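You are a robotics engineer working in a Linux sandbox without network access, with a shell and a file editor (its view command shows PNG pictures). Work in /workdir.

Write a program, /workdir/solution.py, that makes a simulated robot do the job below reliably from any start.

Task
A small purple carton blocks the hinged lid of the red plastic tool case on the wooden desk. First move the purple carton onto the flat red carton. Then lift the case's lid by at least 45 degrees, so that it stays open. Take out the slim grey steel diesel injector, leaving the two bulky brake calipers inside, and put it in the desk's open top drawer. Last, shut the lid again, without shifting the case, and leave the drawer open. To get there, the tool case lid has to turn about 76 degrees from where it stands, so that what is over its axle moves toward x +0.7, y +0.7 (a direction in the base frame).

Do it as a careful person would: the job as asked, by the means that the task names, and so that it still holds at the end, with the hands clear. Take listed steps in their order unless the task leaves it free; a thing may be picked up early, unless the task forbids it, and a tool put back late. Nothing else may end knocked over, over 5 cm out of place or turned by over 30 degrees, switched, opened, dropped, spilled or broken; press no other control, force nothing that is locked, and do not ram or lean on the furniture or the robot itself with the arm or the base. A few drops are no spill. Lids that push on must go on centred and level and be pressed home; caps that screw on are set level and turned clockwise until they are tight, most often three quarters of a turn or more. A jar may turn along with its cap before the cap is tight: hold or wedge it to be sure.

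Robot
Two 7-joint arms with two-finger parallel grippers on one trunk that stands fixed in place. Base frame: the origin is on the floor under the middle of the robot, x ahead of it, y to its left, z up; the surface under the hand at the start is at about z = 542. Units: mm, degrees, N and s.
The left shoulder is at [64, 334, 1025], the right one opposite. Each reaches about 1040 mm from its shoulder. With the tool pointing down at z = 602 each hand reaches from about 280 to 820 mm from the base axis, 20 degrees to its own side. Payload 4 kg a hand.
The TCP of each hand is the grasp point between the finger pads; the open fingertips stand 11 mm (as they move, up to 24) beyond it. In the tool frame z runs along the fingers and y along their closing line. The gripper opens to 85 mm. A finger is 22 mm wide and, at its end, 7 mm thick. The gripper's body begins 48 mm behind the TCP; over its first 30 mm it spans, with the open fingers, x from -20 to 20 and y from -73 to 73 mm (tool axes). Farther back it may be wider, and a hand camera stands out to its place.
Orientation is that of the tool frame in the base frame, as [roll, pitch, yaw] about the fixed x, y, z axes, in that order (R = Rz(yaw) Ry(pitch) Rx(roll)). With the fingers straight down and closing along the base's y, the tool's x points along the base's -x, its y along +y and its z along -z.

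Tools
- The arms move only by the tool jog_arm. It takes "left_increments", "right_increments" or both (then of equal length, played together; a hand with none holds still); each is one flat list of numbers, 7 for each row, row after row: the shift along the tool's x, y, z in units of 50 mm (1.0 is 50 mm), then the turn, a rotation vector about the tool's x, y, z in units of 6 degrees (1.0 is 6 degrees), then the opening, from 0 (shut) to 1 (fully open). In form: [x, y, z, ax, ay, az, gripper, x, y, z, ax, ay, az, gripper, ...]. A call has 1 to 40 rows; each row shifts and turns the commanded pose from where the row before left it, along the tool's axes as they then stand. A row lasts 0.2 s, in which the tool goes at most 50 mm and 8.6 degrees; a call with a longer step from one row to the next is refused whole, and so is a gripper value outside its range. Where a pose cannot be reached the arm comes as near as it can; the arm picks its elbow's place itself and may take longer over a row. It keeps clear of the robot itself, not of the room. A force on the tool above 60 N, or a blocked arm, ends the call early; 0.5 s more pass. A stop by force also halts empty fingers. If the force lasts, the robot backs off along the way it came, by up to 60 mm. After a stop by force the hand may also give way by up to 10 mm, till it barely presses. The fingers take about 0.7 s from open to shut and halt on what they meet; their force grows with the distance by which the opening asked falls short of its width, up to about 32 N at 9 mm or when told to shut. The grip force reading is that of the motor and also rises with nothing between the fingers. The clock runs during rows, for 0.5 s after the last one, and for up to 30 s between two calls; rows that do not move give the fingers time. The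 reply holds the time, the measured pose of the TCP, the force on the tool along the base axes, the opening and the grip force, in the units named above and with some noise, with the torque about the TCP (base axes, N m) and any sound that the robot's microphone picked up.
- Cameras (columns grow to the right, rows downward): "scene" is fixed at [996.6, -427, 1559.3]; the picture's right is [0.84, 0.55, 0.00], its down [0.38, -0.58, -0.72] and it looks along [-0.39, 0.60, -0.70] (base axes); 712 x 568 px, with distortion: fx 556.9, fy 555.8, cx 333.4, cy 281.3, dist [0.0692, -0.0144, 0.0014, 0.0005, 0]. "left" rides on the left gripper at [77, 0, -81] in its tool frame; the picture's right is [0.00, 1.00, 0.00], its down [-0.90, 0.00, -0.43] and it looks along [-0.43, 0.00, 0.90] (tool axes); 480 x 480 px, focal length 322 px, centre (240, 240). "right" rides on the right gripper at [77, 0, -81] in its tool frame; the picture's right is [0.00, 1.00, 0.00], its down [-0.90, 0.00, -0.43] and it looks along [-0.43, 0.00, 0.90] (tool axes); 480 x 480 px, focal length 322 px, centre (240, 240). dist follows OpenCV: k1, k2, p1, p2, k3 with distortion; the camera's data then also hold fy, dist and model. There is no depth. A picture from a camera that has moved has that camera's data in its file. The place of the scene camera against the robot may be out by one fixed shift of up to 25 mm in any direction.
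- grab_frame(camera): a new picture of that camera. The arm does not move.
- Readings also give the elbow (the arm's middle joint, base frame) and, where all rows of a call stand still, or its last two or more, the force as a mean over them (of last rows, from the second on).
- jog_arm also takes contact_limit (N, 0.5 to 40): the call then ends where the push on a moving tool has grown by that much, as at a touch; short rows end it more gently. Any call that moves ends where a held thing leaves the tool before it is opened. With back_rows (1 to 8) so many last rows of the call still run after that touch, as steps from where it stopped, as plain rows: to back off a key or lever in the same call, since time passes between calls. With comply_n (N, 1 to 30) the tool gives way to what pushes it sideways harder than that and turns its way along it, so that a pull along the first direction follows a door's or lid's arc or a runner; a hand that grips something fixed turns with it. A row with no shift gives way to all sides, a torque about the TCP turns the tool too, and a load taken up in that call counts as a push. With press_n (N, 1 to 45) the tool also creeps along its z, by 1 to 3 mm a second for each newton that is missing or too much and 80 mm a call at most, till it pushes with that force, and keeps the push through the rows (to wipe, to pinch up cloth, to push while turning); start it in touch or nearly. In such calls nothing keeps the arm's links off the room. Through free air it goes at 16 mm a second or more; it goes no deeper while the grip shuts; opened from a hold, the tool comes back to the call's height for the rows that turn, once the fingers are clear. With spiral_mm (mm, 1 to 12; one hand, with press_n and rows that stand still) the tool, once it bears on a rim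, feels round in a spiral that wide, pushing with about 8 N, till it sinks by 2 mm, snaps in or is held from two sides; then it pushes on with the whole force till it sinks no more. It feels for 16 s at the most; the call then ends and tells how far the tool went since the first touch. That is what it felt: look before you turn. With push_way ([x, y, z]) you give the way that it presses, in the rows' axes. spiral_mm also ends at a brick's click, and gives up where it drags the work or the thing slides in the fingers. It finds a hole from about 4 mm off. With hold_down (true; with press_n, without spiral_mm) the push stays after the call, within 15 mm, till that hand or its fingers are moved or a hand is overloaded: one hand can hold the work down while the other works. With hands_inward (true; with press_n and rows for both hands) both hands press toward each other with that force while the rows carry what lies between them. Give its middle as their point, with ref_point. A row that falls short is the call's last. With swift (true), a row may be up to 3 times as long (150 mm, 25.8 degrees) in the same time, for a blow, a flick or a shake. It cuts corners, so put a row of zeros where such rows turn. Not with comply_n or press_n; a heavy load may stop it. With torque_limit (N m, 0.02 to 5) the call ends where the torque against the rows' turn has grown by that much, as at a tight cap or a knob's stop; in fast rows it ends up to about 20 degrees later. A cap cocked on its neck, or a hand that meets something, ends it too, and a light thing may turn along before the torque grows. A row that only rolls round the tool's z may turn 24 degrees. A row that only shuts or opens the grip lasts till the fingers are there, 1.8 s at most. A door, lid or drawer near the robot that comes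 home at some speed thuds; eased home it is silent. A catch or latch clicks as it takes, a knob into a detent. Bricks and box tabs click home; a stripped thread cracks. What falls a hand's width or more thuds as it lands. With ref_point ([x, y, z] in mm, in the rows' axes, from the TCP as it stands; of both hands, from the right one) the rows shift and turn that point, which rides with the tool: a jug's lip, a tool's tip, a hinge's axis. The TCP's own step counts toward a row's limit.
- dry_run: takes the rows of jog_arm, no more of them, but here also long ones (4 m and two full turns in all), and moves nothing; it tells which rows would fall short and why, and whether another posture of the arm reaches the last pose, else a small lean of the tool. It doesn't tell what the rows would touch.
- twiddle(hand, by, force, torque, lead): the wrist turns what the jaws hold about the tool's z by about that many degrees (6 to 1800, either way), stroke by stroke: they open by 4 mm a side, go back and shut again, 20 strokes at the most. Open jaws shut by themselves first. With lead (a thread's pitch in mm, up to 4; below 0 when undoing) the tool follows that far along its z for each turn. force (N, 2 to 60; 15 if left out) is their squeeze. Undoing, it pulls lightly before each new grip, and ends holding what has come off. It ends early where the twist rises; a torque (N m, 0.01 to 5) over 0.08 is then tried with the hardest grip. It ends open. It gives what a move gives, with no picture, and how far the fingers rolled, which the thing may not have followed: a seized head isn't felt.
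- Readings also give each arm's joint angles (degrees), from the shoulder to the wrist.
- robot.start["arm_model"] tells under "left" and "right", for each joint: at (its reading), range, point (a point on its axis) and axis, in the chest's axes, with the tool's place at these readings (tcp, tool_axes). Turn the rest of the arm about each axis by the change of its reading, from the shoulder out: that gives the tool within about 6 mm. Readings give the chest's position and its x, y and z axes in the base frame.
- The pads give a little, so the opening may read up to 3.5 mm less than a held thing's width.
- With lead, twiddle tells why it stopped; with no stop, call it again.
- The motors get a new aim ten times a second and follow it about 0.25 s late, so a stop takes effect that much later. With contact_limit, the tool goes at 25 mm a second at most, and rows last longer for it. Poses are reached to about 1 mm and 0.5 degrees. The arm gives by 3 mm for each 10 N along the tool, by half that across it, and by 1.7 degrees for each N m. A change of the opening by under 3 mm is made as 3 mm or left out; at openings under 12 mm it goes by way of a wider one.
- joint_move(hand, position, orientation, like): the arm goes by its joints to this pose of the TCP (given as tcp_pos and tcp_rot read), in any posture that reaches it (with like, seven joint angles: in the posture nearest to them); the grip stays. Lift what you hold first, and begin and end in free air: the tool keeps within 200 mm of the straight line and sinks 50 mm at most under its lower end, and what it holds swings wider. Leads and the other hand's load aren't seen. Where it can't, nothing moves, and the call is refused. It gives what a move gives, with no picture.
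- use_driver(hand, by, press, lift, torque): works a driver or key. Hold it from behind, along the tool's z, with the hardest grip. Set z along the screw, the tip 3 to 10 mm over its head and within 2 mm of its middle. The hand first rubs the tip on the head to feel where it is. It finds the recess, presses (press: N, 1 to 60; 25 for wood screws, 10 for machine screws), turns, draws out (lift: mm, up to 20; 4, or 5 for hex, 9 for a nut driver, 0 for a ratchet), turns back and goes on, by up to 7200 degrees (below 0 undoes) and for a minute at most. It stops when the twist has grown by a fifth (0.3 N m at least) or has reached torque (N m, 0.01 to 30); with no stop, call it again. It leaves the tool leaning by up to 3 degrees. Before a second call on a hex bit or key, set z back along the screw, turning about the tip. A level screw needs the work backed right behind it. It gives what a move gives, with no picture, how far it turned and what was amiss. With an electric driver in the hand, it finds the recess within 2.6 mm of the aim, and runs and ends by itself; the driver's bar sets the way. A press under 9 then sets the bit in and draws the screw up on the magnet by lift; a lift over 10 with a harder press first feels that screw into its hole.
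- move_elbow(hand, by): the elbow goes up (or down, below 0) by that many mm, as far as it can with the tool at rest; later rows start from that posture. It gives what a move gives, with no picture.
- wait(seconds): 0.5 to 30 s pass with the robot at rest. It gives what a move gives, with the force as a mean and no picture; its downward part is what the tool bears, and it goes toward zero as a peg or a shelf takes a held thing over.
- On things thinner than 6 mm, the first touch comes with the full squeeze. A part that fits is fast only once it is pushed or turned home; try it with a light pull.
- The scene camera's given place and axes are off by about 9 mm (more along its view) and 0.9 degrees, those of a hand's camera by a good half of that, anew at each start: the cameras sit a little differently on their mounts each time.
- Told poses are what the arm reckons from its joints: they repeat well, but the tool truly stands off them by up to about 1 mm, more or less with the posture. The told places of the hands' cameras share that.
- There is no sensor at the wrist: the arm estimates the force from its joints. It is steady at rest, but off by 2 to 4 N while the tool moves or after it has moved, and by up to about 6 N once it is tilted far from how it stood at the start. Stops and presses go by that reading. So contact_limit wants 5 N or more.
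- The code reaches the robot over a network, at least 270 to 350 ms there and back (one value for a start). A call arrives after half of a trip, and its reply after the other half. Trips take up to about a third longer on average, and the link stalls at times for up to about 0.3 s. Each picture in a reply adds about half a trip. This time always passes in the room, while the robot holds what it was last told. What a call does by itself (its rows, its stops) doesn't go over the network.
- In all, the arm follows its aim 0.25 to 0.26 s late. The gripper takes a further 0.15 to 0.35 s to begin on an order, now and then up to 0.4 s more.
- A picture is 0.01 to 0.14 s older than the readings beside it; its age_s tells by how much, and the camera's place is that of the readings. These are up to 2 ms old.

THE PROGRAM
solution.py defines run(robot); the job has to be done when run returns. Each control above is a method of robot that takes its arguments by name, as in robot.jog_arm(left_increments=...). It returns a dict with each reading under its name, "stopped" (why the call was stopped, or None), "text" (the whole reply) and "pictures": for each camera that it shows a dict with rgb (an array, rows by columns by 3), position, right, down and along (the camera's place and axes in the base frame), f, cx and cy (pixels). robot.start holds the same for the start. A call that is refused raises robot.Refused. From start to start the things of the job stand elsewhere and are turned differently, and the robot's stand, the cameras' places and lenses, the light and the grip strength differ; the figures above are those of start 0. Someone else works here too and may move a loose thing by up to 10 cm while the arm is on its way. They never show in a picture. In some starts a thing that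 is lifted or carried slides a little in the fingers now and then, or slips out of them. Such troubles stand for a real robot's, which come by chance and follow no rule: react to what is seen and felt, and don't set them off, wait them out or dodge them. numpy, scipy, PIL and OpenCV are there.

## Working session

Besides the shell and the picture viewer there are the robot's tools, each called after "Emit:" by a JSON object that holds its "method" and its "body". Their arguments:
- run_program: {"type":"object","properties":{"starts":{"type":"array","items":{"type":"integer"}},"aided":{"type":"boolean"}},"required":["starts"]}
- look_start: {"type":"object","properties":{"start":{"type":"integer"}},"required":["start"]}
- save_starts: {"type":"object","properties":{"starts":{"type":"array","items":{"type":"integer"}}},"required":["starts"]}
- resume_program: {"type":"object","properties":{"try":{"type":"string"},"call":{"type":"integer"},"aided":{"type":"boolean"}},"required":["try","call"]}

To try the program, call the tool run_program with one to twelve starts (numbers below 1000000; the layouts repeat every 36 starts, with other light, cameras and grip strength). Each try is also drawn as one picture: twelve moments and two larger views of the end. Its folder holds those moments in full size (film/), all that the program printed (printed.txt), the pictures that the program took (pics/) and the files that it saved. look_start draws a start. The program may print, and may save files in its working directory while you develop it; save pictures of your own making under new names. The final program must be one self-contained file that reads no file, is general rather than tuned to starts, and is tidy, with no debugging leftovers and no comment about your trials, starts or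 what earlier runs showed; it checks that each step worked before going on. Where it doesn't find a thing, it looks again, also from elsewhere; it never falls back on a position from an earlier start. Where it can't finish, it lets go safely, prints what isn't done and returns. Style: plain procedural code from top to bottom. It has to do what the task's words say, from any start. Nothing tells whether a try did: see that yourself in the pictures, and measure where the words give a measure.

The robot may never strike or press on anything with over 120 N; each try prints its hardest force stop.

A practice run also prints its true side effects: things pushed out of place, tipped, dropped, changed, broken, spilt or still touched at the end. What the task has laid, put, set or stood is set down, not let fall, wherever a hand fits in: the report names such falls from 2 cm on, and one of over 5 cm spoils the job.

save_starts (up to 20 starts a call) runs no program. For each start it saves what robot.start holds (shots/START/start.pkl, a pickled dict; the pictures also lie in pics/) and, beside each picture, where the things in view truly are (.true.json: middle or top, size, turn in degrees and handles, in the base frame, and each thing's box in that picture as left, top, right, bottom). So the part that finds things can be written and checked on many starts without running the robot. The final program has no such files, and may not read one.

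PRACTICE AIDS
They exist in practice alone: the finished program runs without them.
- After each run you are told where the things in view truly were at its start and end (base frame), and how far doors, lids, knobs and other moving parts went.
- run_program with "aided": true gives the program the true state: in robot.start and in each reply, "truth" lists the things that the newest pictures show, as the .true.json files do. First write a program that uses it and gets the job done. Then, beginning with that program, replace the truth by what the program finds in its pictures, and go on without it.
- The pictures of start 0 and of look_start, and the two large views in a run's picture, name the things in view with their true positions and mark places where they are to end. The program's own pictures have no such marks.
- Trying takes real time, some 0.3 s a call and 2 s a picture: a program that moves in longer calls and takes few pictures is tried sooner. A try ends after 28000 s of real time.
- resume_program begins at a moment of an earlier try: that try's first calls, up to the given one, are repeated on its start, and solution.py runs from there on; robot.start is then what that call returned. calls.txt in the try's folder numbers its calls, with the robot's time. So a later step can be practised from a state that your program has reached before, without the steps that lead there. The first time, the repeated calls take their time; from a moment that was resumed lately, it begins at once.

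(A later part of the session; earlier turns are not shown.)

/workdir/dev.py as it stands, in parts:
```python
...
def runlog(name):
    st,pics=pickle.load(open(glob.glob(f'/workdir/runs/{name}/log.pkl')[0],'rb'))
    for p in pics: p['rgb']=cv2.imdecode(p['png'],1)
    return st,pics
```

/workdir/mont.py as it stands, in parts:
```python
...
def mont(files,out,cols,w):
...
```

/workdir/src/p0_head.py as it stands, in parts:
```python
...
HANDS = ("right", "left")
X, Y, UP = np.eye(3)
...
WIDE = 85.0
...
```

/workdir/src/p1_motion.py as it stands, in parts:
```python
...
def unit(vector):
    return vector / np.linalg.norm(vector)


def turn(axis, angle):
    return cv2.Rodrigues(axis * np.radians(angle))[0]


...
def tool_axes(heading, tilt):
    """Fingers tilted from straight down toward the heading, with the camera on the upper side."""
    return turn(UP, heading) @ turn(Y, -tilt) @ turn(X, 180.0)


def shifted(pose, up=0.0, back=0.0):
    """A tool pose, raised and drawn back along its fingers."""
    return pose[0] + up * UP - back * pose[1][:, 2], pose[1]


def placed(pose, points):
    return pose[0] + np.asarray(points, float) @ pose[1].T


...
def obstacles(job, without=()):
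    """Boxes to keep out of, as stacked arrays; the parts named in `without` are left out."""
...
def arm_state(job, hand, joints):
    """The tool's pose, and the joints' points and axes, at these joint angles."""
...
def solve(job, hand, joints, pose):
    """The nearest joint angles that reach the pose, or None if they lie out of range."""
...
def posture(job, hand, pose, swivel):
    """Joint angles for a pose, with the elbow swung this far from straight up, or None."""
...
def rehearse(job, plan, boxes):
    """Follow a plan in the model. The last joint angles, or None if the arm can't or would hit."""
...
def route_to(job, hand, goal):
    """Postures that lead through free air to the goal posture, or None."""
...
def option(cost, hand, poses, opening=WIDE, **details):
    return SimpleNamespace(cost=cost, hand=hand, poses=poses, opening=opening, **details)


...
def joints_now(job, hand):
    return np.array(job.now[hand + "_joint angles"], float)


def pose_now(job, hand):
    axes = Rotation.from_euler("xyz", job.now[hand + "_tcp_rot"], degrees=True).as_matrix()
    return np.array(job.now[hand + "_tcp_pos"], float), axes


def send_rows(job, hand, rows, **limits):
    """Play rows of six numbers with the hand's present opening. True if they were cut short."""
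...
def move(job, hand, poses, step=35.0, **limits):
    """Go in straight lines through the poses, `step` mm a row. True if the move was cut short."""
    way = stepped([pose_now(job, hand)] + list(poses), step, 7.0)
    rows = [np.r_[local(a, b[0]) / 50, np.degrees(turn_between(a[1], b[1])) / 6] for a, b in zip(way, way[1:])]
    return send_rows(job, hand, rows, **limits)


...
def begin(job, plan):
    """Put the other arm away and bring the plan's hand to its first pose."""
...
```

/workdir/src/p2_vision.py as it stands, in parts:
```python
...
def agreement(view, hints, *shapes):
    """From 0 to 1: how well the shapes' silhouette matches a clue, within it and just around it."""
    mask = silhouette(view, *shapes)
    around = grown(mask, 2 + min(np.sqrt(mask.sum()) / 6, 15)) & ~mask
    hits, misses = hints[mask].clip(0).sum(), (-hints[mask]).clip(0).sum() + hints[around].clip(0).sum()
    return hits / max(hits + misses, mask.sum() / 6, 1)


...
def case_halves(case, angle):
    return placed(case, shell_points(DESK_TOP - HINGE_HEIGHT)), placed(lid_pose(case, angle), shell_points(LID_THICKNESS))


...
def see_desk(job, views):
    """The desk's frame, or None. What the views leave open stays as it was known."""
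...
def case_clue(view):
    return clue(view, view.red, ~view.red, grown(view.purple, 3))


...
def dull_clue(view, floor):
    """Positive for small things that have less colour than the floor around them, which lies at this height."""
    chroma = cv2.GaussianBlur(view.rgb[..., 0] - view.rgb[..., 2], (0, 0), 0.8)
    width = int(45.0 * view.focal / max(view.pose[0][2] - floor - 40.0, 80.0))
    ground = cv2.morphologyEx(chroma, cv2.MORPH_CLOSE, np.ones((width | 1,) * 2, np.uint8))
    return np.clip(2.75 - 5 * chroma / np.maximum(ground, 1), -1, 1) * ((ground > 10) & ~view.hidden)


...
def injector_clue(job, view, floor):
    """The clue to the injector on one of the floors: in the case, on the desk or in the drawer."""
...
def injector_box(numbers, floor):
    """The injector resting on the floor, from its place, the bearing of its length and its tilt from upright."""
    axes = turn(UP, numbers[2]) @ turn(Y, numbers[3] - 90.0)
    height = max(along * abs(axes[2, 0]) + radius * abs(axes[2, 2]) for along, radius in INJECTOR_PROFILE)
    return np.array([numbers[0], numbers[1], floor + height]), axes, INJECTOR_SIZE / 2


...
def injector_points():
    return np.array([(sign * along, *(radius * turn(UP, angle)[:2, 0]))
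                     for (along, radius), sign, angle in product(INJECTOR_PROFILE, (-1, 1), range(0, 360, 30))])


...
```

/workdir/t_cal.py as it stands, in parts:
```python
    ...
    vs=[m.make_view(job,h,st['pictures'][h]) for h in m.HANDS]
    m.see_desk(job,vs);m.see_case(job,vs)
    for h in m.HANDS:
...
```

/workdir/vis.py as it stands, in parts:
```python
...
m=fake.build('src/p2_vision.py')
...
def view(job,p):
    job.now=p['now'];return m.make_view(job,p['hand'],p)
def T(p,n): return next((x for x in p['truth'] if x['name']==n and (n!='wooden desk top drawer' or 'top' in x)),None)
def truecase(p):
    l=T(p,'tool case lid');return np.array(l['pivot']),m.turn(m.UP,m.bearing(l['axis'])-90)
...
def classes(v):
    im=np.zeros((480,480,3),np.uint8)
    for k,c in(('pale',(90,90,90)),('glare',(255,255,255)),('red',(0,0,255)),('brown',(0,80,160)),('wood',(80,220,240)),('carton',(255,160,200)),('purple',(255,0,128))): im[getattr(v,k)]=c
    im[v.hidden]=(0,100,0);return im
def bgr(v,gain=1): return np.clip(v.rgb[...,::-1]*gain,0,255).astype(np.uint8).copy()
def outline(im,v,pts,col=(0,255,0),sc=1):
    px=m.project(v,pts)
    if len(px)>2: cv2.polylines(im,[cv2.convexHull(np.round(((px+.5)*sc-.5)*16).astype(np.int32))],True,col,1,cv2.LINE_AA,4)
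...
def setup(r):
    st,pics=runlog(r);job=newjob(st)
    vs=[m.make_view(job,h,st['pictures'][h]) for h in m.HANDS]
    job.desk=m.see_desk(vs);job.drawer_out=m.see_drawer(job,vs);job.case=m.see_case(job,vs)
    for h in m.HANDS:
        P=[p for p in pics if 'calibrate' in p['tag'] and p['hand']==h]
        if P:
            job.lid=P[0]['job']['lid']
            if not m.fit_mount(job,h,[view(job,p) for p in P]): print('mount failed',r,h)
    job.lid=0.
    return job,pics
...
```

```bash
cd /workdir && cat dev.py fake.py && export OMP_NUM_THREADS=1 && python3 - <<'E'
import re
s=open('vis.py').read()
s=s.replace("(('pale',(90,90,90)),","(").replace("('carton',(255,160,200)),","")
s=s.replace("m.see_desk(vs)","m.see_desk(job,vs)")
s+='''
def at(p):
    """job and view as they were at a logged picture"""
    job=types.SimpleNamespace(**p['job']);job.mounts=dict(job.mounts)
    return job,view(job,p)
def cl(h):
    im=np.zeros(h.shape+(3,),np.uint8);im[...,1]=np.clip(h,0,1)*255;im[...,2]=np.clip(-h,0,1)*160;return im
'''
open('vis.py','w').write(s)
E
cat > t1.py <<'E'
from vis import *
st,pics=runlog('014_start81')
P=[p for p in pics if 'calibrate' in p['tag']][:6]
ims=[]
for p in P:
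    job,v=at(p);im=bgr(v);c=classes(v)
    for h in m.case_halves(truecase(p),0): outline(c,v,h)
    print(m.agreement(v,m.case_clue(v),*m.case_halves(truecase(p),0)))
    ims+=[im,c]
mont(ims,'/tmp/m.png',4,360)
E
python3 t1.py
```

```text
import pickle,json,cv2,numpy as np
from show import truth
from mont import mont
def load(s): return pickle.load(open(f'/workdir/shots/{s}/start.pkl','rb'))
def proj(pic,P):
    d=np.asarray(P,float)-pic['position']
    z=d@np.asarray(pic['along']);x=d@np.asarray(pic['right'])/z;y=d@np.asarray(pic['down'])/z
    if 'dist' in pic:
        k1,k2,p1,p2,k3=pic['dist'];r=x*x+y*y;g=1+k1*r+k2*r*r+k3*r**3
        x,y=x*g+2*p1*x*y+p2*(r+2*x*x),y*g+p1*(r+2*y*y)+2*p2*x*y
    return np.stack([pic['cx']+pic['f']*x,pic['cy']+pic.get('fy',pic['f'])*y],-1)
def frame(s):
    th=truth(s);l=th['tool case lid'];ax=np.array(l['axis']);ax/=np.linalg.norm(ax);u=np.array([ax[1],-ax[0],0])
    o=np.array(th['wooden desk top drawer']['top'])*[1,1,0]
    return o,u,ax
def ortho(pic,o,u,v,z,ur,vr,sc=1.0,grid=100):
    U=np.arange(ur[1],ur[0],-sc);V=np.arange(vr[1],vr[0],-sc)
    P=o+U[:,None,None]*u+V[None,:,None]*v+[0,0,z]
    px=proj(pic,P).astype(np.float32)
    im=cv2.remap(pic['rgb'][...,::-1].copy(),px[...,0],px[...,1],cv2.INTER_LINEAR)
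    if grid:
      for a in range(int(np.ceil(ur[0]/grid))*grid,ur[1],grid):
        y=int((ur[1]-a)/sc);im[y:y+1,::4]=(255,255,0);cv2.putText(im,str(a),(0,y-2),0,.4,(0,255,255))
      for a in range(int(np.ceil(vr[0]/grid))*grid,vr[1],grid):
        x=int((vr[1]-a)/sc);im[::4,x:x+1]=(255,255,0);cv2.putText(im,str(a),(x+2,10),0,.4,(0,255,255))
    return im
import itertools
def drawbox(im,pic,o,A,lo,hi,col=(0,255,0),sc=1):
    C=np.array(list(itertools.product(*zip(lo,hi))),float)
    for i in range(8):
        for j in range(i):
            if bin(i^j).count('1')==1:
                P=o+np.linspace(C[i],C[j],40)@A.T
                d=P-pic['position'];ok=d@pic['along']>0.55*np.linalg.norm(d,axis=1)
                if ok.sum()>1: cv2.polylines(im,[np.round(((proj(pic,P[ok]))*sc-.5)*16).astype(np.int32)],False,col,1,cv2.LINE_AA,4)
import glob
def runlog(name):
    st,pics=pickle.load(open(glob.glob(f'/workdir/runs/{name}/log.pkl')[0],'rb'))
    for p in pics: p['rgb']=cv2.imdecode(p['png'],1)
    return st,pics
"""Kinematic stand-in robot to test planning offline."""
import sys,time,copy,numpy as np,importlib,types
from dev import load,truth
from scipy.spatial.transform import Rotation as Rot
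def build(stub='src/p2_stub.py'):
    m=types.ModuleType('m');exec(compile(''.join(open(f).read() for f in ['src/p0_head.py','src/p1_motion.py',stub,'src/p3_task.py']),'all','exec'),m.__dict__);return m
class Fake:
    class Refused(Exception):pass
    def __init__(s,m,n,rng=None,inj=None):
        s.m=m;s.start=load(n);s.th=copy.deepcopy(truth(n));s.r=dict(s.start);s.log=[];s.held=None
        s.job=types.SimpleNamespace(chest=(np.array(s.start["chest position"]),np.eye(3)),arms={h:{k:np.array(v) for k,v in s.start['arm_model'][h].items()} for h in m.HANDS})
        l=s.th['tool case lid'];s.case=(np.array(l['pivot']),m.turn(m.UP,m.bearing(l['axis'])-90))
        s.th['diesel injector']={'name':'diesel injector','centre':m.placed(s.case,inj if inj is not None else (-195,30,-14))}
        for k,c in(('a caliper',(-75,68,-17)),('b caliper',(-85,-73,-17))): s.th[k]={'name':k,'centre':m.placed(s.case,c),'yaw':m.bearing(s.case[1][:,0]),'size':[120,95,74]}
        s.start['truth']=list(s.th.values())
    def setq(s,h,q):
        p,R=s.m.arm_state(s.job,h,q)[0];s.r=dict(s.r);s.r.update({h+'_joint angles':q,h+'_tcp_pos':p,h+'_tcp_rot':Rot.from_matrix(R).as_euler('xyz',degrees=True),'stopped':None})
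        if s.held and s.held[0]==h:
            t=s.th[s.held[1]];t['centre']=p+R@s.held[2];t['yaw']=s.m.bearing(R[:,1])+90
    def joint_move(s,hand,position,orientation,like): s.setq(hand,np.array(like));return s.r
    def grab_frame(s,camera): return {'pictures':{camera:{}},'truth':list(s.th.values())}
    def jog_arm(s,contact_limit=None,**kw):
        (k,v),=kw.items();h=k.split('_')[0];q=np.array(s.r[h+'_joint angles']);p,R=s.m.arm_state(s.job,h,q)[0];m=s.m
        if sys._getframe(4).f_code.co_name=='set_down':
            t=s.th[s.held[1]];z=t['centre'][2];dz=z-(582 if z<700 else 800 if z<850 else 864)
            s.setq(h,m.solve(s.job,h,q,(p-[0,0,dz],R)));s.r['stopped']='touch';return s.r
        lo,hi=m.JOINT_LOW,m.JOINT_HIGH;m.JOINT_LOW,m.JOINT_HIGH=s.job.arms[h]['range'].T
        try:
          for r in np.reshape(v,(-1,7)):
            p=p+R@r[:3]*50;R=R@m.turn(r[3:6],6.);q=m.solve(s.job,h,q,(p,R))
            if q is None: raise s.Refused('FAKE: fell short in '+sys._getframe(3).f_code.co_name)
        finally: m.JOINT_LOW,m.JOINT_HIGH=lo,hi
        s.setq(h,q);w=r[6]*85;s.r[h+'_opening']=w;s.r[h+'_finger_force']=0;s.held=None
        for n,wd in (('box of stem seals',50 if w<60 else 80),('diesel injector',22)):
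            if w<wd and np.linalg.norm(s.th[n]['centre']-p)<30:
                s.held=(h,n,R.T@(s.th[n]['centre']-p));s.r[h+'_opening']=wd;s.r[h+'_finger_force']=10
        names=[sys._getframe(i).f_code.co_name for i in (2,3,4)]
        if 'open_lid' in names:s.th['tool case lid']['now']=76.
        if 'lower_lid' in names:s.th['tool case lid']['now']=2.
        if 'feel' in names and 'open_lid' not in names:
            s.setq(h,m.solve(s.job,h,q,(p+[0,0,10],R)));s.r['stopped']='touch'
        return s.r
if __name__=='__main__':
    m=build();b=m.begin
    def begin(job,plan):
        n=sys._getframe(1).f_code.co_name
        if n not in('look_at','calibrate'):
            R=plan.poses[0][1];print(n[:6],plan.hand[0],(plan.hook.tilts,plan.hook.leans[1],int(plan.hook.along)) if hasattr(plan,'hook') else (round(m.wrapped(m.bearing(R[:,1])+90-m.bearing(job.case[1][:,0]))),round(np.degrees(np.arccos(-R[2,2])))),*([int(plan.grip),plan.skew] if hasattr(plan,'skew') else []),*(['sw',plan.swivel] if plan.swivel else []),end='|')
        b(job,plan)
    m.begin=begin
    for n in map(int,sys.argv[1:]):
        t=time.time();print(n,end=' ');m.run(Fake(m,n));print(' %.0fs'%(time.time()-t))
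0.63977677
0.7078427
0.88039523
0.64415973
0.7475453
0.6566847
```

View /tmp/m.png

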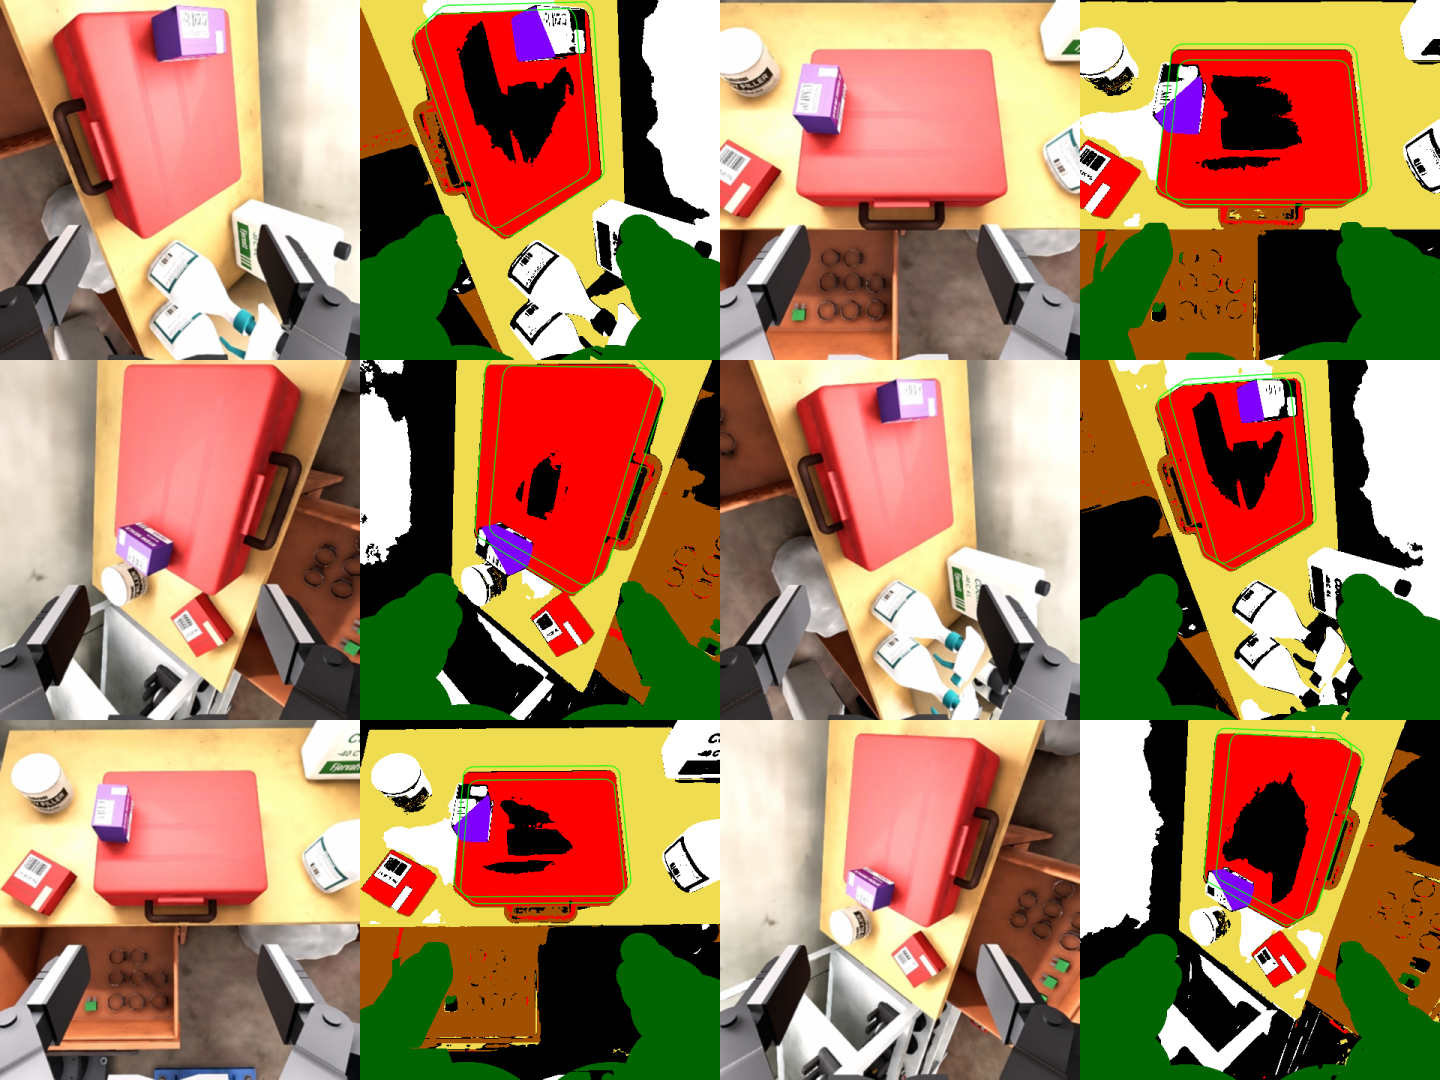

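```bash
cd /workdir && export OMP_NUM_THREADS=1 && cat > t1.py <<'E'
from vis import *
st,pics=runlog('014_start81')
p=[p for p in pics if 'calibrate' in p['tag']][1];job,v=at(p)
hsv=cv2.cvtColor(v.rgb,cv2.COLOR_RGB2HSV)
for xy in((230,150),(200,130),(125,150),(112,120),(140,100),(125,172),(60,160),(20,270),(300,30),(430,230)): print(xy,v.rgb[xy[1],xy[0]].round(),hsv[xy[1],xy[0]].round(2))
st,pics=runlog('014_start101')
P=[p for p in pics if 'move_injector' in p['tag'] and 'pick' in p['tag']][:2]
ims=[]
for p in P:
    job,v=at(p);im=bgr(v);c=cl(m.injector_clue(job,v,m.CASE_FLOOR));d=cl(m.dull_clue(v,m.CASE_FLOOR))
    t=T(p,'diesel injector');pts=m.placed(m.injector_box((*t['centre'][:2],0,0),m.CASE_FLOOR),m.injector_points());outline(c,v,pts,(255,255,255))
    ims+=[im,d,c]
mont(ims,'/tmp/m.png',3,400)
E
python3 t1.py; sed -n '48,52p' runs/014_start79/calls.txt | cut -c1-600; ls runs/014_start79 runs/014_start79/pics | head -40; for r in runs/01[34]_*; do echo $r $(grep -E "open_lid:1070" $r/printed.txt | head -1| cut -c1-200); done
```

```text
(230, 150) [255. 159. 160.] [359.12   0.38 254.74]
(200, 130) [254. 170. 168.] [  1.37   0.34 254.44]
(125, 150) [250. 240. 251.] [292.82   0.05 251.22]
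(112, 120) [244. 243. 244.] [338.49   0.   244.35]
(140, 100) [255. 253. 255.] [295.93   0.01 254.77]
(125, 172) [ 74.  37. 107.] [271.74   0.66 107.33]
(60, 160) [254. 255. 206.] [ 60.49   0.19 254.73]
(20, 270) [254. 254. 241.] [ 59.98   0.05 253.62]
(300, 30) [254. 223. 141.] [ 43.63   0.45 253.98]
(430, 230) [255. 248. 162.] [ 55.31   0.36 254.88]
48 108.2 s jog_arm
49 111.5 s jog_arm
50 115.5 s jog_arm
51 117.9 s jog_arm
52 121.7 s jog_arm
runs/014_start79:
calls.txt
film
film.png
log.pkl
pics
printed.txt
solution.py

runs/014_start79/pics:
000_left.json
000_left.png
000_right.json
000_right.png
000_scene.json
000_scene.png
001_right.json
001_right.png
002_left.json
002_left.png
006_right.json
006_right.png
009_right.json
009_right.png
011_right.json
011_right.png
014_right.json
014_right.png
016_right.json
016_right.png
019_right.json
019_right.png
026_left.json
026_left.png
028_left.json
028_left.png
031_left.json
031_left.png
037_left.json
037_left.png
runs/013_start2 44 t115 jog r open_lid:1070 [ 640 -555 882] F [ 1.3 0.9 -0.9] o 84.8 0.5 err 1.7 dq 0.8
runs/013_start28 55 t128 jog l open_lid:1070 [888 133 883] F [ 0.3 0.8 -4. ] o 85.3 0.0 err 0.7 dq 0.2
runs/013_start47 51 t118 jog l open_lid:1070 [810 30 884] F [ 0.2 -1.8 -2.8] o 85.3 0.1 err 0.7 dq 1.1
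runs/014_start101 56 t125 jog l open_lid:1070 [830 50 883] F [-1.8 -1.8 -3.1] o 85.3 0.0 err 1.0 dq 0.7
runs/014_start103 58 t153 jog r open_lid:1070 [ 586 -557 884] F [ 1.3 -1.5 0.1] o 85.0 0.2 err 0.9 dq 0.7
runs/014_start107 52 t128 jog l open_lid:1070 [810 -52 882] F [ 2.4 -0.4 -3.2] o 85.3 0.2 err 1.1 dq 0.3
runs/014_start75 39 t92 jog r open_lid:1070 [ 795 -104 883] F [-2. 1.1 -2.1] o 85.0 0.1 err 0.5 dq 1.1
runs/014_start78 47 t133 jog r open_lid:1070 [ 538 -641 882] F [-0.5 -1.7 -1.3] o 85.1 0.1 err 1.3 dq 0.6
runs/014_start79 50 t116 jog l open_lid:1070 [830 -4 864] F [ 4.2 -5.8 -9.3] o 85.2 0.7 err 20.0 dq 1.4
runs/014_start80 38 t100 jog r open_lid:1070 [ 721 -607 884] F [-1.3 -0.5 -5.4] o 85.1 0.4 err 0.9 dq 0.2
runs/014_start81
runs/014_start84 39 t93 jog r open_lid:1070 [718 -29 882] F [ 1.7 3.6 -2.2] o 85.2 0.2 err 1.2 dq 0.4
runs/014_start85 49 t120 jog l open_lid:1070 [ 743 -111 884] F [ 1.6 -2.3 -1.3] o 85.3 0.5 err 1.6 dq 0.3
runs/014_start86 41 t100 jog r open_lid:1070 [762 -26 884] F [-1.8 -2.8 0.4] o 85.2 0.4 err 0.8 dq 1.1
runs/014_start88 40 t88 jog r open_lid:1070 [786 -97 883] F [-1.3 2.2 -1. ] o 85.2 0.7 err 0.5 dq 0.5
```

View /tmp/m.png

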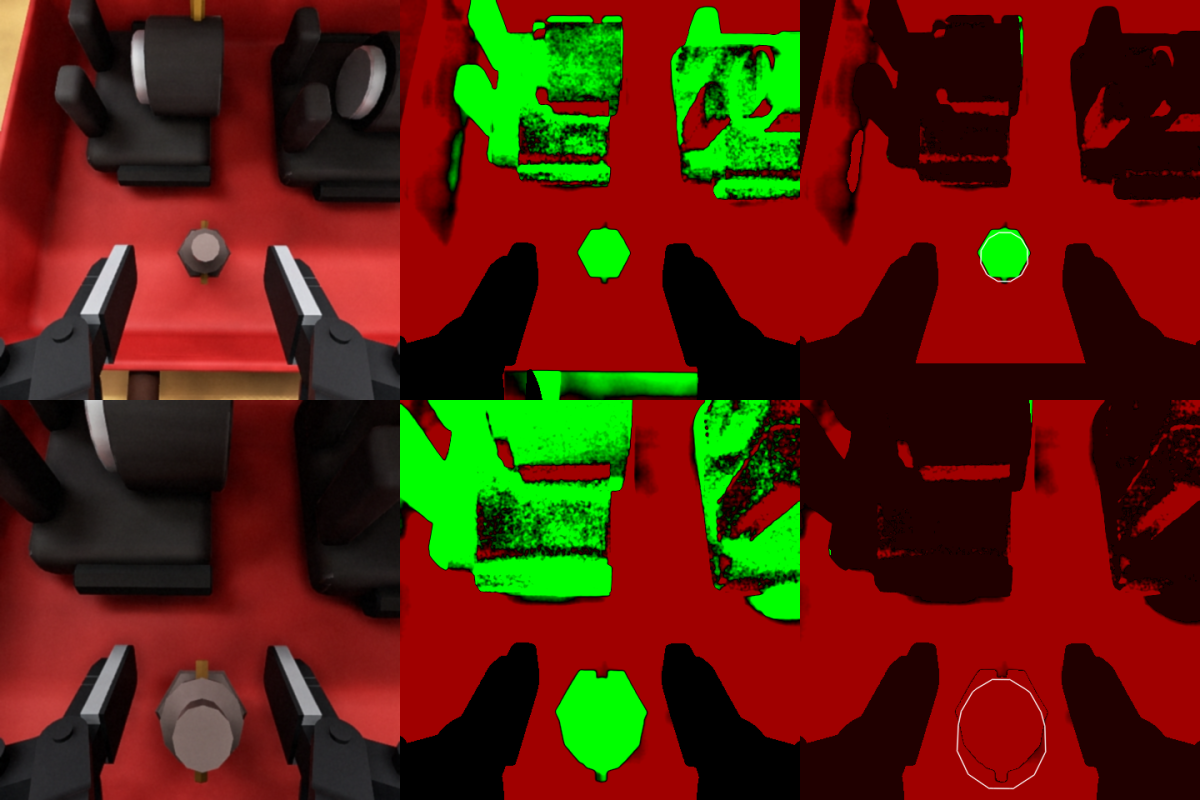

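View /workdir/runs/014_start79/film.png

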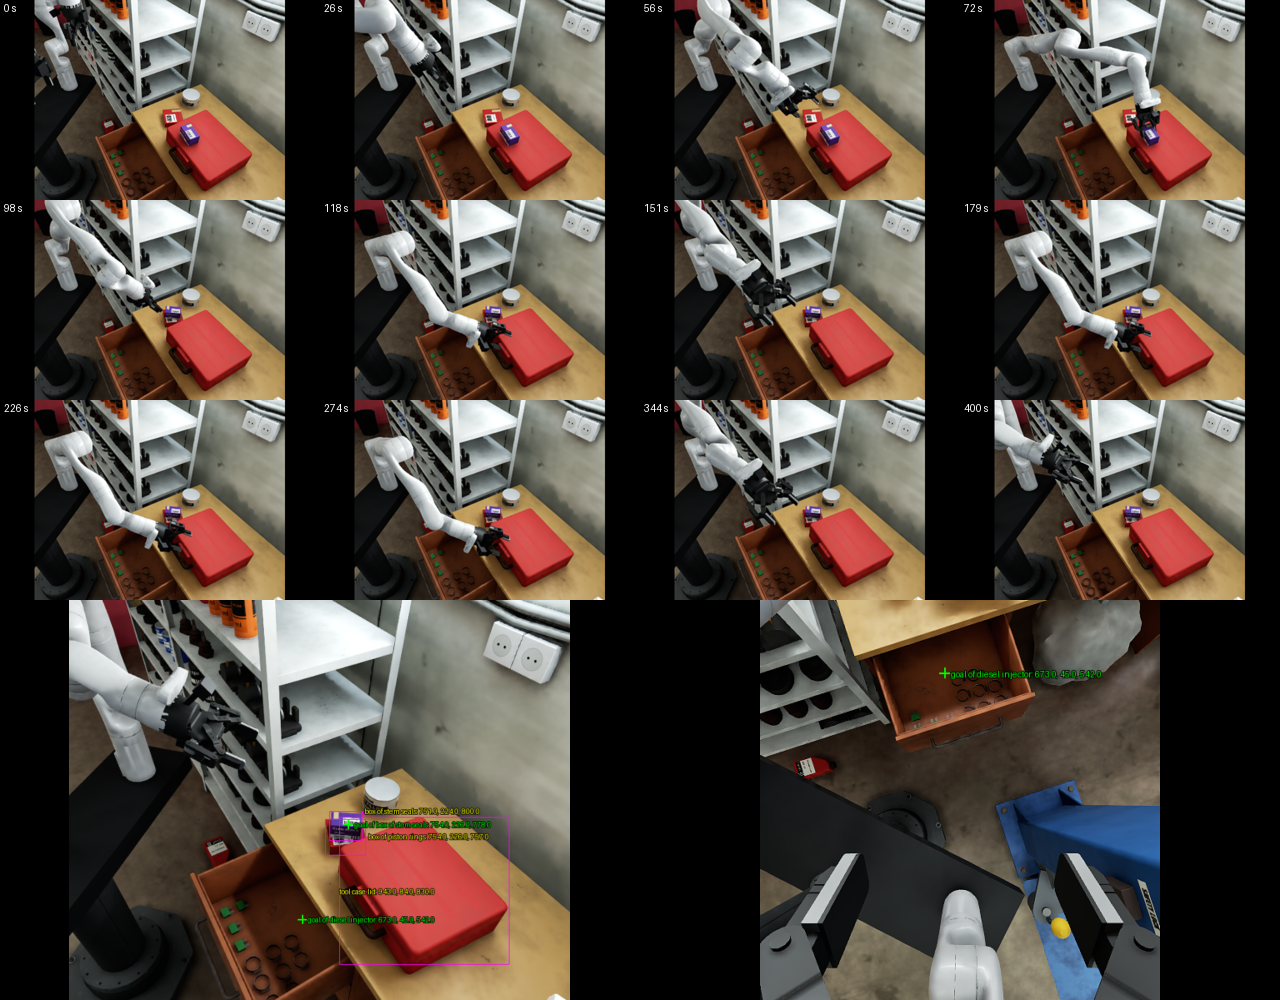

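```bash
cd /workdir && cat src/p0_head.py src/p1_motion.py > solution.py && cat >> solution.py <<'E'
def run(robot):
    start = robot.start
    job = SimpleNamespace(robot=robot, now=start, chest=(np.array(start["chest position"]), np.array(start["chest axes"]).T),
        arms={hand: {key: np.array(value) for key, value in start["arm_model"][hand].items()} for hand in HANDS},
        opening=dict.fromkeys(HANDS, WIDE))
    h='left'
    def show(): 
        r=job.now;print(r[h+'_tcp_pos'],r[h+'_tcp_rot'],'F',r[h+'_force'],'T',r[h+'_wrist_torque'],'q',r[h+'_joint angles'],'el',r[h+'_elbow'],r[h+'_opening'],r['stopped'])
    show();p=pose_now(job,h)
    for dz in (4,8,10,12,14,16,20,24,28):
        q=solve(job,h,joints_now(job,h),shifted(p,dz))
        move(job,h,[shifted(p,dz)],step=2.0);show();print('   ',dz,None if q is None else (joints_now(job,h)-q).round(2))
    print(job.now['text'])
E
```

```text
(no output)
```

Emit:
{"method": "resume_program", "body": {"try": "014_start79", "call": 49}}

```text
start 79: the program ran to its end; ended at 126 s after 9 calls; force stops 0; side effects: tool case lid is still touched; picture: runs/015_start79/film.png
truly, at the start (base frame, mm): box of stem seals middle [854.0, 58.0, 864.0], turned -51.0 degrees; box of piston rings middle [754.0, 226.0, 757.0], turned -69.0 degrees; tool case lid middle [934.0, 67.0, 830.0], turned to -0.0 degrees (shut 0.0, open 105.0); wooden desk top drawer top [673.0, 45.0, 542.0], turned -45.0 degrees; can of copper grease middle [382.0, 549.0, 1249.0], turned -44.0 degrees; brake caliper middle [497.0, 454.0, 957.0], turned -45.0 degrees; can of copper grease middle [318.0, 612.0, 1249.0], turned -43.0 degrees; brake caliper middle [390.0, 560.0, 957.0], turned -44.0 degrees
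truly, at the end (base frame, mm): box of stem seals middle [751.0, 224.0, 800.0], turned 9.0 degrees; box of piston rings middle [754.0, 226.0, 757.0], turned -69.0 degrees; tool case lid middle [936.0, 69.0, 839.0], turned to 4.0 degrees (shut 0.0, open 105.0); wooden desk top drawer top [673.0, 45.0, 542.0], turned -45.0 degrees; tool case middle [918.0, 51.0, 770.0], turned -45.0 degrees; wooden desk top drawer middle [641.0, 12.0, 593.0], slid to 260.0 (shut 0.0, open 332.0); hose clip middle [702.0, -49.0, 547.0], turned -47.0 degrees; spray bottle middle [1117.0, -227.0, 875.0], turned 65.0 degrees; hose clip middle [663.0, -8.0, 547.0], turned -44.0 degrees; hose clip middle [701.0, -129.0, 547.0], turned -46.0 degrees; hose clip middle [665.0, -90.0, 547.0], turned -43.0 degrees; hose clip middle [625.0, -48.0, 547.0], turned -45.0 degrees; tin of body filler middle [828.0, 385.0, 775.0], turned -43.0 degrees; hose clip middle [664.0, -170.0, 547.0], turned -47.0 degrees; hose clip middle [621.0, -130.0, 547.0], turned -48.0 degrees; hose clip middle [583.0, -92.0, 547.0], turned -41.0 degrees
truly, parts that move: tool case lid turns from 0 (shut) to 105 (open) degrees: -0 at the start, -0 to 6.5 on the way, 4 at the end; wooden desk top drawer slides from 0 (shut) to 332 (open) mm: 260 at the start, 260 to 260 on the way, 260 at the end; wooden desk bottom drawer slides from 0 (shut) to 332 (open) mm: 0 at the start, 0 to 0 on the way, 0 at the end
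-0.21]
[832.1, -4.4, 862.1] [-113.2, -15.6, -77.0] F [2.2, -0.7, 2.2] T [-0.35, 0.26, 0.76] q [38.1, 65.7, 2.6, 68.2, 105.7, 40.1, -59.4] el [364.9, 98.1, 1198.3] 85.2 None
    8 [ 0.04  0.01  0.03 -0.05  0.08 -0.04  0.01]
[831.3, -3.9, 862.5] [-113.3, -15.5, -76.5] F [0.2, -1.1, 0.7] T [-0.28, 0.29, 0.77] q [38.2, 65.7, 2.4, 68.0, 104.7, 40.5, -58.6] el [365.0, 97.1, 1197.9] 85.2 None
    10 [ 0.15  0.21 -0.15 -0.28 -0.75  0.4   0.55]
[831.7, -3.9, 863.0] [-113.6, -15.4, -76.6] F [0.5, -2.4, -6.5] T [-0.21, 0.27, 0.83] q [38.0, 65.5, 2.4, 68.0, 104.5, 40.1, -58.0] el [365.0, 98.2, 1199.0] 85.2 None
    12 [-0.02  0.21 -0.09 -0.32 -0.78  0.01  0.88]
[831.7, -4.0, 863.2] [-113.3, -15.3, -77.3] F [0.5, -2.7, -7.2] T [-0.33, 0.19, 0.74] q [38.0, 65.3, 2.6, 68.6, 105.9, 39.8, -59.3] el [364.9, 99.0, 1199.9] 85.2 None
    14 [-0.03  0.22  0.09  0.25  0.81 -0.24 -0.66]
[831.6, -3.8, 863.2] [-113.3, -15.6, -77.1] F [2.5, -5.6, -7.4] T [-0.29, 0.14, 0.94] q [38.0, 65.4, 2.6, 68.6, 105.8, 39.9, -59.5] el [364.9, 99.0, 1199.9] 85.2 None
    16 [-0.    0.52  0.14  0.19  0.83 -0.11 -1.09]
[834.7, -1.6, 892.0] [-112.3, -16.2, -76.7] F [4.3, -0.9, 0.4] T [-0.22, 0.31, 0.71] q [38.0, 63.2, 2.6, 68.4, 104.1, 40.3, -57.3] el [359.9, 103.1, 1214.1] 85.2 None
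    20 [ 0.02 -1.27  0.18 -0.1  -0.55  0.36  0.63]
[831.5, -4.6, 876.0] [-113.3, -15.7, -77.0] F [4.1, -1.1, 0.1] T [-0.22, 0.19, 0.87] q [38.0, 64.2, 2.4, 68.6, 104.4, 39.8, -57.7] el [361.9, 100.9, 1208.1] 85.2 None
    24 [ 0.01  0.13 -0.02  0.05  0.16 -0.06 -0.3 ]
[831.9, -4.6, 882.0] [-113.3, -15.7, -77.0] F [3.6, -0.4, -1.4] T [-0.26, -0.05, 0.67] q [38.0, 63.6, 2.3, 68.7, 103.9, 39.7, -56.9] el [361.0, 102.0, 1211.0] 85.2 None
    28 [ 0.05 -0.09 -0.05  0.12  0.   -0.11 -0.04]
clock: 126.0
left_tcp_pos: [831.9, -4.6, 882.0]
left_tcp_rot: [-113.3, -15.7, -77.0]
left_force: [3.6, -0.4, -1.4]
left_wrist_torque: [-0.26, -0.05, 0.67]
left_opening: 85.2
left_finger_force: 0.4
left_joint angles: [38.0, 63.6, 2.3, 68.7, 103.9, 39.7, -56.9]
left_elbow: [361.0, 102.0, 1211.0]
right_tcp_pos: [268.0, -222.2, 1328.6]
right_tcp_rot: [-180.0, -26.9, 27.1]
right_force: [0.7, 0.2, 0.1]
right_wrist_torque: [-0.11, 0.19, -0.04]
right_opening: 85.2
right_finger_force: 0.0
right_joint angles: [25.8, -21.8, -0.3, 74.8, -0.6, 100.2, 0.7]
right_elbow: [-79.1, -403.2, 1415.0]
left joints allow a turn about the tool's z of: [230.0, -130.0]
chest position: [0.0, -0.1, 1024.9]
chest axes: [[1.0, 0.0, 0.0], [0.0, 1.0, 0.0], [0.0, 0.0, 1.0]]
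```

```bash
cd /workdir && cat src/p0_head.py src/p1_motion.py > solution.py && cat >> solution.py <<'E'
import pickle
def run(robot):
    start = robot.start
    A=turn(UP,45.)
    job = SimpleNamespace(robot=robot, now=start, chest=(np.array(start["chest position"]), np.array(start["chest axes"]).T),
        arms={hand: {key: np.array(value) for key, value in start["arm_model"][hand].items()} for hand in HANDS},
        opening=dict.fromkeys(HANDS, WIDE), resting={'right'}, mounts={},desk=(np.array([673,45,0])+A@[18,235,0],A),drawer_out=222.,
        case=(np.array([934,67,799.])+A@[148,0,0],A),lid=0.,purple=None,red=None,calipers=[])
    out=[]
    for h,y,tilt,lean,sw in (('left',-330,62,0,0),('left',-330,62,0,60),('left',-330,62,0,-60),('left',-330,75,-40,0),('left',-250,62,0,0),('right',-560,62,0,0),('right',-560,62,0,80),('right',-560,62,0,-80),('right',-560,78,-25,0),('right',-660,62,-20,0)):
        axes=tool_axes(45.,tilt)@turn(UP,90.)@turn(Y,abs(lean))
        cs=np.array([(x,-np.sign(axes[2,1])*WIDE/2,11) for x in(-11,11)])
        tip=max(cs@axes.T,key=lambda c:c@A[:,0])
        P=lambda x,z:(placed(job.desk,(x,y,z))-tip,axes)
        plan=option(0,h,[P(-30,760),P(-15,700),P(10,700)])
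        plan.first=posture(job,h,plan.poses[0],sw)
        if plan.first is None or rehearse(job,plan,obstacles(job,('desk','case','lid'))) is None or not route_to(job,h,plan.first): print('skip',h,y,tilt,lean,sw);continue
        begin(job,plan)
        if move(job,h,plan.poses[1:],step=5.,contact_limit=8.):
            print('touched',h,y);move(job,h,plan.poses[:1]);continue
        f0=np.array(job.now[h+'_force']);z0=job.now[h+'_tcp_pos'][2];L=[];n=0
        row=np.r_[UP@axes*2/50,0,0,0]
        for k in range(10):
            send_rows(job,h,[row]*2);n+=2
            f=job.now[h+'_force']-f0;L.append((round(z0+2*n-job.now[h+'_tcp_pos'][2]),round(float(-f[2]),1)))
            out.append((h,joints_now(job,h),f,L[-1][0]))
            if np.linalg.norm(f)>30 or L[-1][0]>18:break
        print(h,y,tilt,lean,sw,joints_now(job,h),f.round(),L)
        send_rows(job,h,[-row]*n);move(job,h,plan.poses[1::-1],step=15.)
    pickle.dump(out,open('lift.pkl','wb'))
E
```

```text
(no output)
```

Emit:
{"method": "resume_program", "body": {"try": "014_start79", "call": 47}}

```text
start 79: the program crashed; ended at 218 s after 47 calls; force stops 0; side effects: none; picture: runs/016_start79/film.png
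truly, at the start (base frame, mm): box of stem seals middle [854.0, 58.0, 864.0], turned -51.0 degrees; box of piston rings middle [754.0, 226.0, 757.0], turned -69.0 degrees; tool case lid middle [934.0, 67.0, 830.0], turned to -0.0 degrees (shut 0.0, open 105.0); wooden desk top drawer top [673.0, 45.0, 542.0], turned -45.0 degrees; can of copper grease middle [382.0, 549.0, 1249.0], turned -44.0 degrees; brake caliper middle [497.0, 454.0, 957.0], turned -45.0 degrees; can of copper grease middle [318.0, 612.0, 1249.0], turned -43.0 degrees; brake caliper middle [390.0, 560.0, 957.0], turned -44.0 degrees
truly, at the end (base frame, mm): box of stem seals middle [751.0, 224.0, 800.0], turned 9.0 degrees; box of piston rings middle [754.0, 226.0, 757.0], turned -69.0 degrees; tool case lid middle [934.0, 67.0, 830.0], turned to -0.0 degrees (shut 0.0, open 105.0); wooden desk top drawer top [673.0, 45.0, 542.0], turned -45.0 degrees; tool case middle [918.0, 51.0, 770.0], turned -45.0 degrees; spray bottle middle [1117.0, -227.0, 875.0], turned 65.0 degrees; can of copper grease middle [382.0, 549.0, 1249.0], turned -44.0 degrees; hose clip middle [701.0, -129.0, 547.0], turned -46.0 degrees; can of copper grease middle [318.0, 612.0, 1249.0], turned -43.0 degrees; hose clip middle [702.0, -49.0, 547.0], turned -47.0 degrees; hose clip middle [664.0, -170.0, 547.0], turned -47.0 degrees; hose clip middle [665.0, -90.0, 547.0], turned -43.0 degrees; wooden desk top drawer middle [641.0, 12.0, 593.0], slid to 260.0 (shut 0.0, open 332.0); hose clip middle [663.0, -8.0, 547.0], turned -44.0 degrees; hose clip middle [621.0, -130.0, 547.0], turned -48.0 degrees; can of copper grease middle [252.0, 674.0, 1249.0], turned -45.0 degrees
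truly, parts that move: tool case lid turns from 0 (shut) to 105 (open) degrees: -0 at the start, -0 to -0 on the way, -0 at the end; wooden desk top drawer slides from 0 (shut) to 332 (open) mm: 260 at the start, 260 to 260 on the way, 260 at the end; wooden desk bottom drawer slides from 0 (shut) to 332 (open) mm: 0 at the start, 0 to 0 on the way, 0 at the end
skip left -330 62 0 0
skip left -330 62 0 60
skip left -330 62 0 -60
left -330 75 -40 0 [ 43.7  78.    3.   79.7 -53.4 -61.5  96.7] [  9.  -6. -19.] [(0, 2.6), (0, 1.8), (1, 3.4), (5, 9.9), (9, 14.7), (13, 18.9), (17, 18.7), (21, 18.9)]
left -250 62 0 0 [ 46.7  80.8   3.9  48.2  64.   71.9 -34.8] [  7.  -7. -17.] [(0, 0.1), (2, 3.2), (5, 12.5), (9, 15.3), (13, 16.9), (17, 16.9), (21, 17.0)]
right -560 62 0 0 [ -2.4  83.7  -0.3  39.4 -82.9  40.5  18. ] [ 3.  0. -5.] [(-1, -0.1), (2, 1.8), (6, 5.3), (10, 4.5), (14, 4.8), (17, 5.3), (21, 4.9)]
Traceback (most recent call last):
  File "solution.py", line 427, in run
    begin(job,plan)
    ~~~~~^^^^^^^^^^
  File "solution.py", line 386, in begin
    travel(job, plan.hand, plan.first)
    ~~~~~~^^^^^^^^^^^^^^^^^^^^^^^^^^^^
  File "solution.py", line 371, in travel
    raise Unfinished(f"the {hand} arm was stopped on its way")
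<run_path>.Unfinished: the right arm was stopped on its way
```

```bash
cd /workdir && export OMP_NUM_THREADS=1 && tail -3 runs/016_start79/calls.txt; cat > t2.py <<'E'
from vis import *
st,pics=runlog('014_start79')
job=types.SimpleNamespace(chest=(np.array(st["chest position"]), np.array(st["chest axes"]).T),arms={hand: {key: np.array(value) for key, value in st["arm_model"][hand].items()} for hand in m.HANDS})
D=[('left',[38.0,65.4,2.6,68.6,105.8,39.9,-59.5],(0.3,-4.9,-9.6)),('left',[43.7,78,3,79.7,-53.4,-61.5,96.7],(9,-6,-19)),('left',[46.7,80.8,3.9,48.2,64,71.9,-34.8],(7,-7,-17)),('right',[-2.4,83.7,-0.3,39.4,-82.9,40.5,18],(3,0,-5))]
for h,q,f in D:
    pose,P,A=m.arm_state(job,h,np.array(q))
    S,E,W,Tc=P[1],P[3],P[5],pose[0]
    L=lambda a,b,d:a+m.unit(b-a)*d
    ms=[(1,1.1636,L(S,E,99)),(2,1.1636,L(S,E,328)),(3,.93,L(E,W,75)),(4,.678,L(E,W,272)),(5,.678,L(W,Tc,45)),(6,.5,L(W,Tc,136)),(6,1.1,L(W,Tc,215))]
    tip=m.placed(pose,(0,-np.sign(pose[1][2,1])*42,11))
    g=np.array([sum(A[j]@np.cross(c-P[j],[0,0,-9.81*k]) for i,k,c in ms if i>=j) for j in range(7)])/1000
    t=np.array([A[j]@np.cross(tip-P[j],f) for j in range(7)])/1000
    print(np.linalg.norm((tip-S)[:2]).round(),g.round(1),(g+t).round(1))
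E
python3 t2.py; for r in runs/01[0234]_*; do echo $r $(grep -E "press_lid:112[0-3]|shut_lid.*feel" $r/printed.txt | sed -E 's/.*(\[[^]]*\]) F (\[[^]]*\]).*err [0-9.]+ dq [0-9.-]+ ?(heard: click)?.*/\1\2\3/' | head -4); done
```

```text
92 211.7 s joint_move
93 214.5 s joint_move
94 217.9 s joint_move
841.0 [ 0.  28.  -1.8  9.  -1.4 -2.1  0. ] [ 3.7 35.2 -5.7 12.  -2.1 -5.  -0.1]
776.0 [ 0.  26.2 -2.3  5.8 -0.8  3.1 -0. ] [ 1.1 37.  -6.1  7.8 -0.4  8.3 -0.2]
706.0 [ 0.  27.9 -2.9  7.3 -2.3 -1.7  0. ] [ 2.6 35.9 -7.6  7.4 -4.2 -6.9 -0.4]
881.0 [ 0.  30.7  2.7  9.9  1.8 -0.9  0. ] [-0.5 34.1  3.7 11.   2.3 -1.9  0.1]
runs/010_start0 [791 13 865][-0.3 -1.1 1.1]
runs/010_start5 [821 45 866][-0.6 -2.4 1.1]
runs/012_start37 [788 13 866][ 1.1 -0.7 2.3]
runs/012_start40 [ 692 -550 865][-0.1 1.6 2.5]
runs/012_start46 [ 563 -550 864][ 1.8 -0.6 -1.1]
runs/012_start47 [829 53 873][-0.8 -1.8 3.6] [828 52 864][-7.5 1.1 18.9] [828 52 865][-1.1 -0.1 0.8]
runs/012_start51 [843 68 863][-4.4 -1.1 7.3] [844 67 863][-10.6 0.8 20.8] [845 67 863][-1.9 -0.1 2.7]
runs/012_start56 [ 625 -707 874][-1.6 -1.1 2.2] [ 624 -708 865][-2.3 -0.7 4.2]
runs/012_start57 [825 48 865][ 0.8 -1.4 -0.4]
runs/012_start58 [868 2 866][-2.3 -0.6 -2.4]
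runs/012_start59 [846 72 866][ 1.1 -0.9 0.8]
runs/012_start60 [814 40 866][-0.8 1.4 1.5]
runs/012_start64 [915 143 873][-2.2 1.8 2.4] [914 141 865][-6.4 2.5 15.7] [917 141 865][-1.2 1.3 0.9]
runs/012_start70 [722 14 865][ 0.6 -0.2 0.4]
runs/013_start2 [ 678 -550 865][1.8 1.5 0.1]heard: click
runs/013_start28 [915 144 865][-0.8 -1.2 1.1]heard: click
runs/013_start47 [827 53 873][-0.2 -0.9 0.7] [826 52 865][-2.8 -1. 9.8]heard: click
runs/014_start101
runs/014_start103 [ 623 -551 865][0.7 0.4 2.9]heard: click
runs/014_start107 [841 -44 864][ 0.6 -0.7 0.7]heard: click
runs/014_start75 [810 -80 871][-0.9 1.5 1.5]heard: click [811 -80 866][-4.2 -1.3 13.6]
runs/014_start78 [ 575 -634 872][ 0. -0.3 2.4] [ 574 -634 864][-4.6 1.8 12.3]heard: click
runs/014_start79
runs/014_start80 [ 754 -601 874][-1.3 -1.6 -0.4] [ 753 -601 865][-7.7 0.6 13.4]heard: click
runs/014_start81
runs/014_start84 [736 -2 866][ 1.2 2.1 -0.4]heard: click
runs/014_start85 [766 -84 866][2. 0.4 2.9]heard: click
runs/014_start86 [778 -1 874][ 0.5 -0.5 3.3] [778 -2 865][-2.8 -3.4 11.3]heard: click
runs/014_start88 [802 -73 865][-0.9 0.5 0.7]heard: click
```

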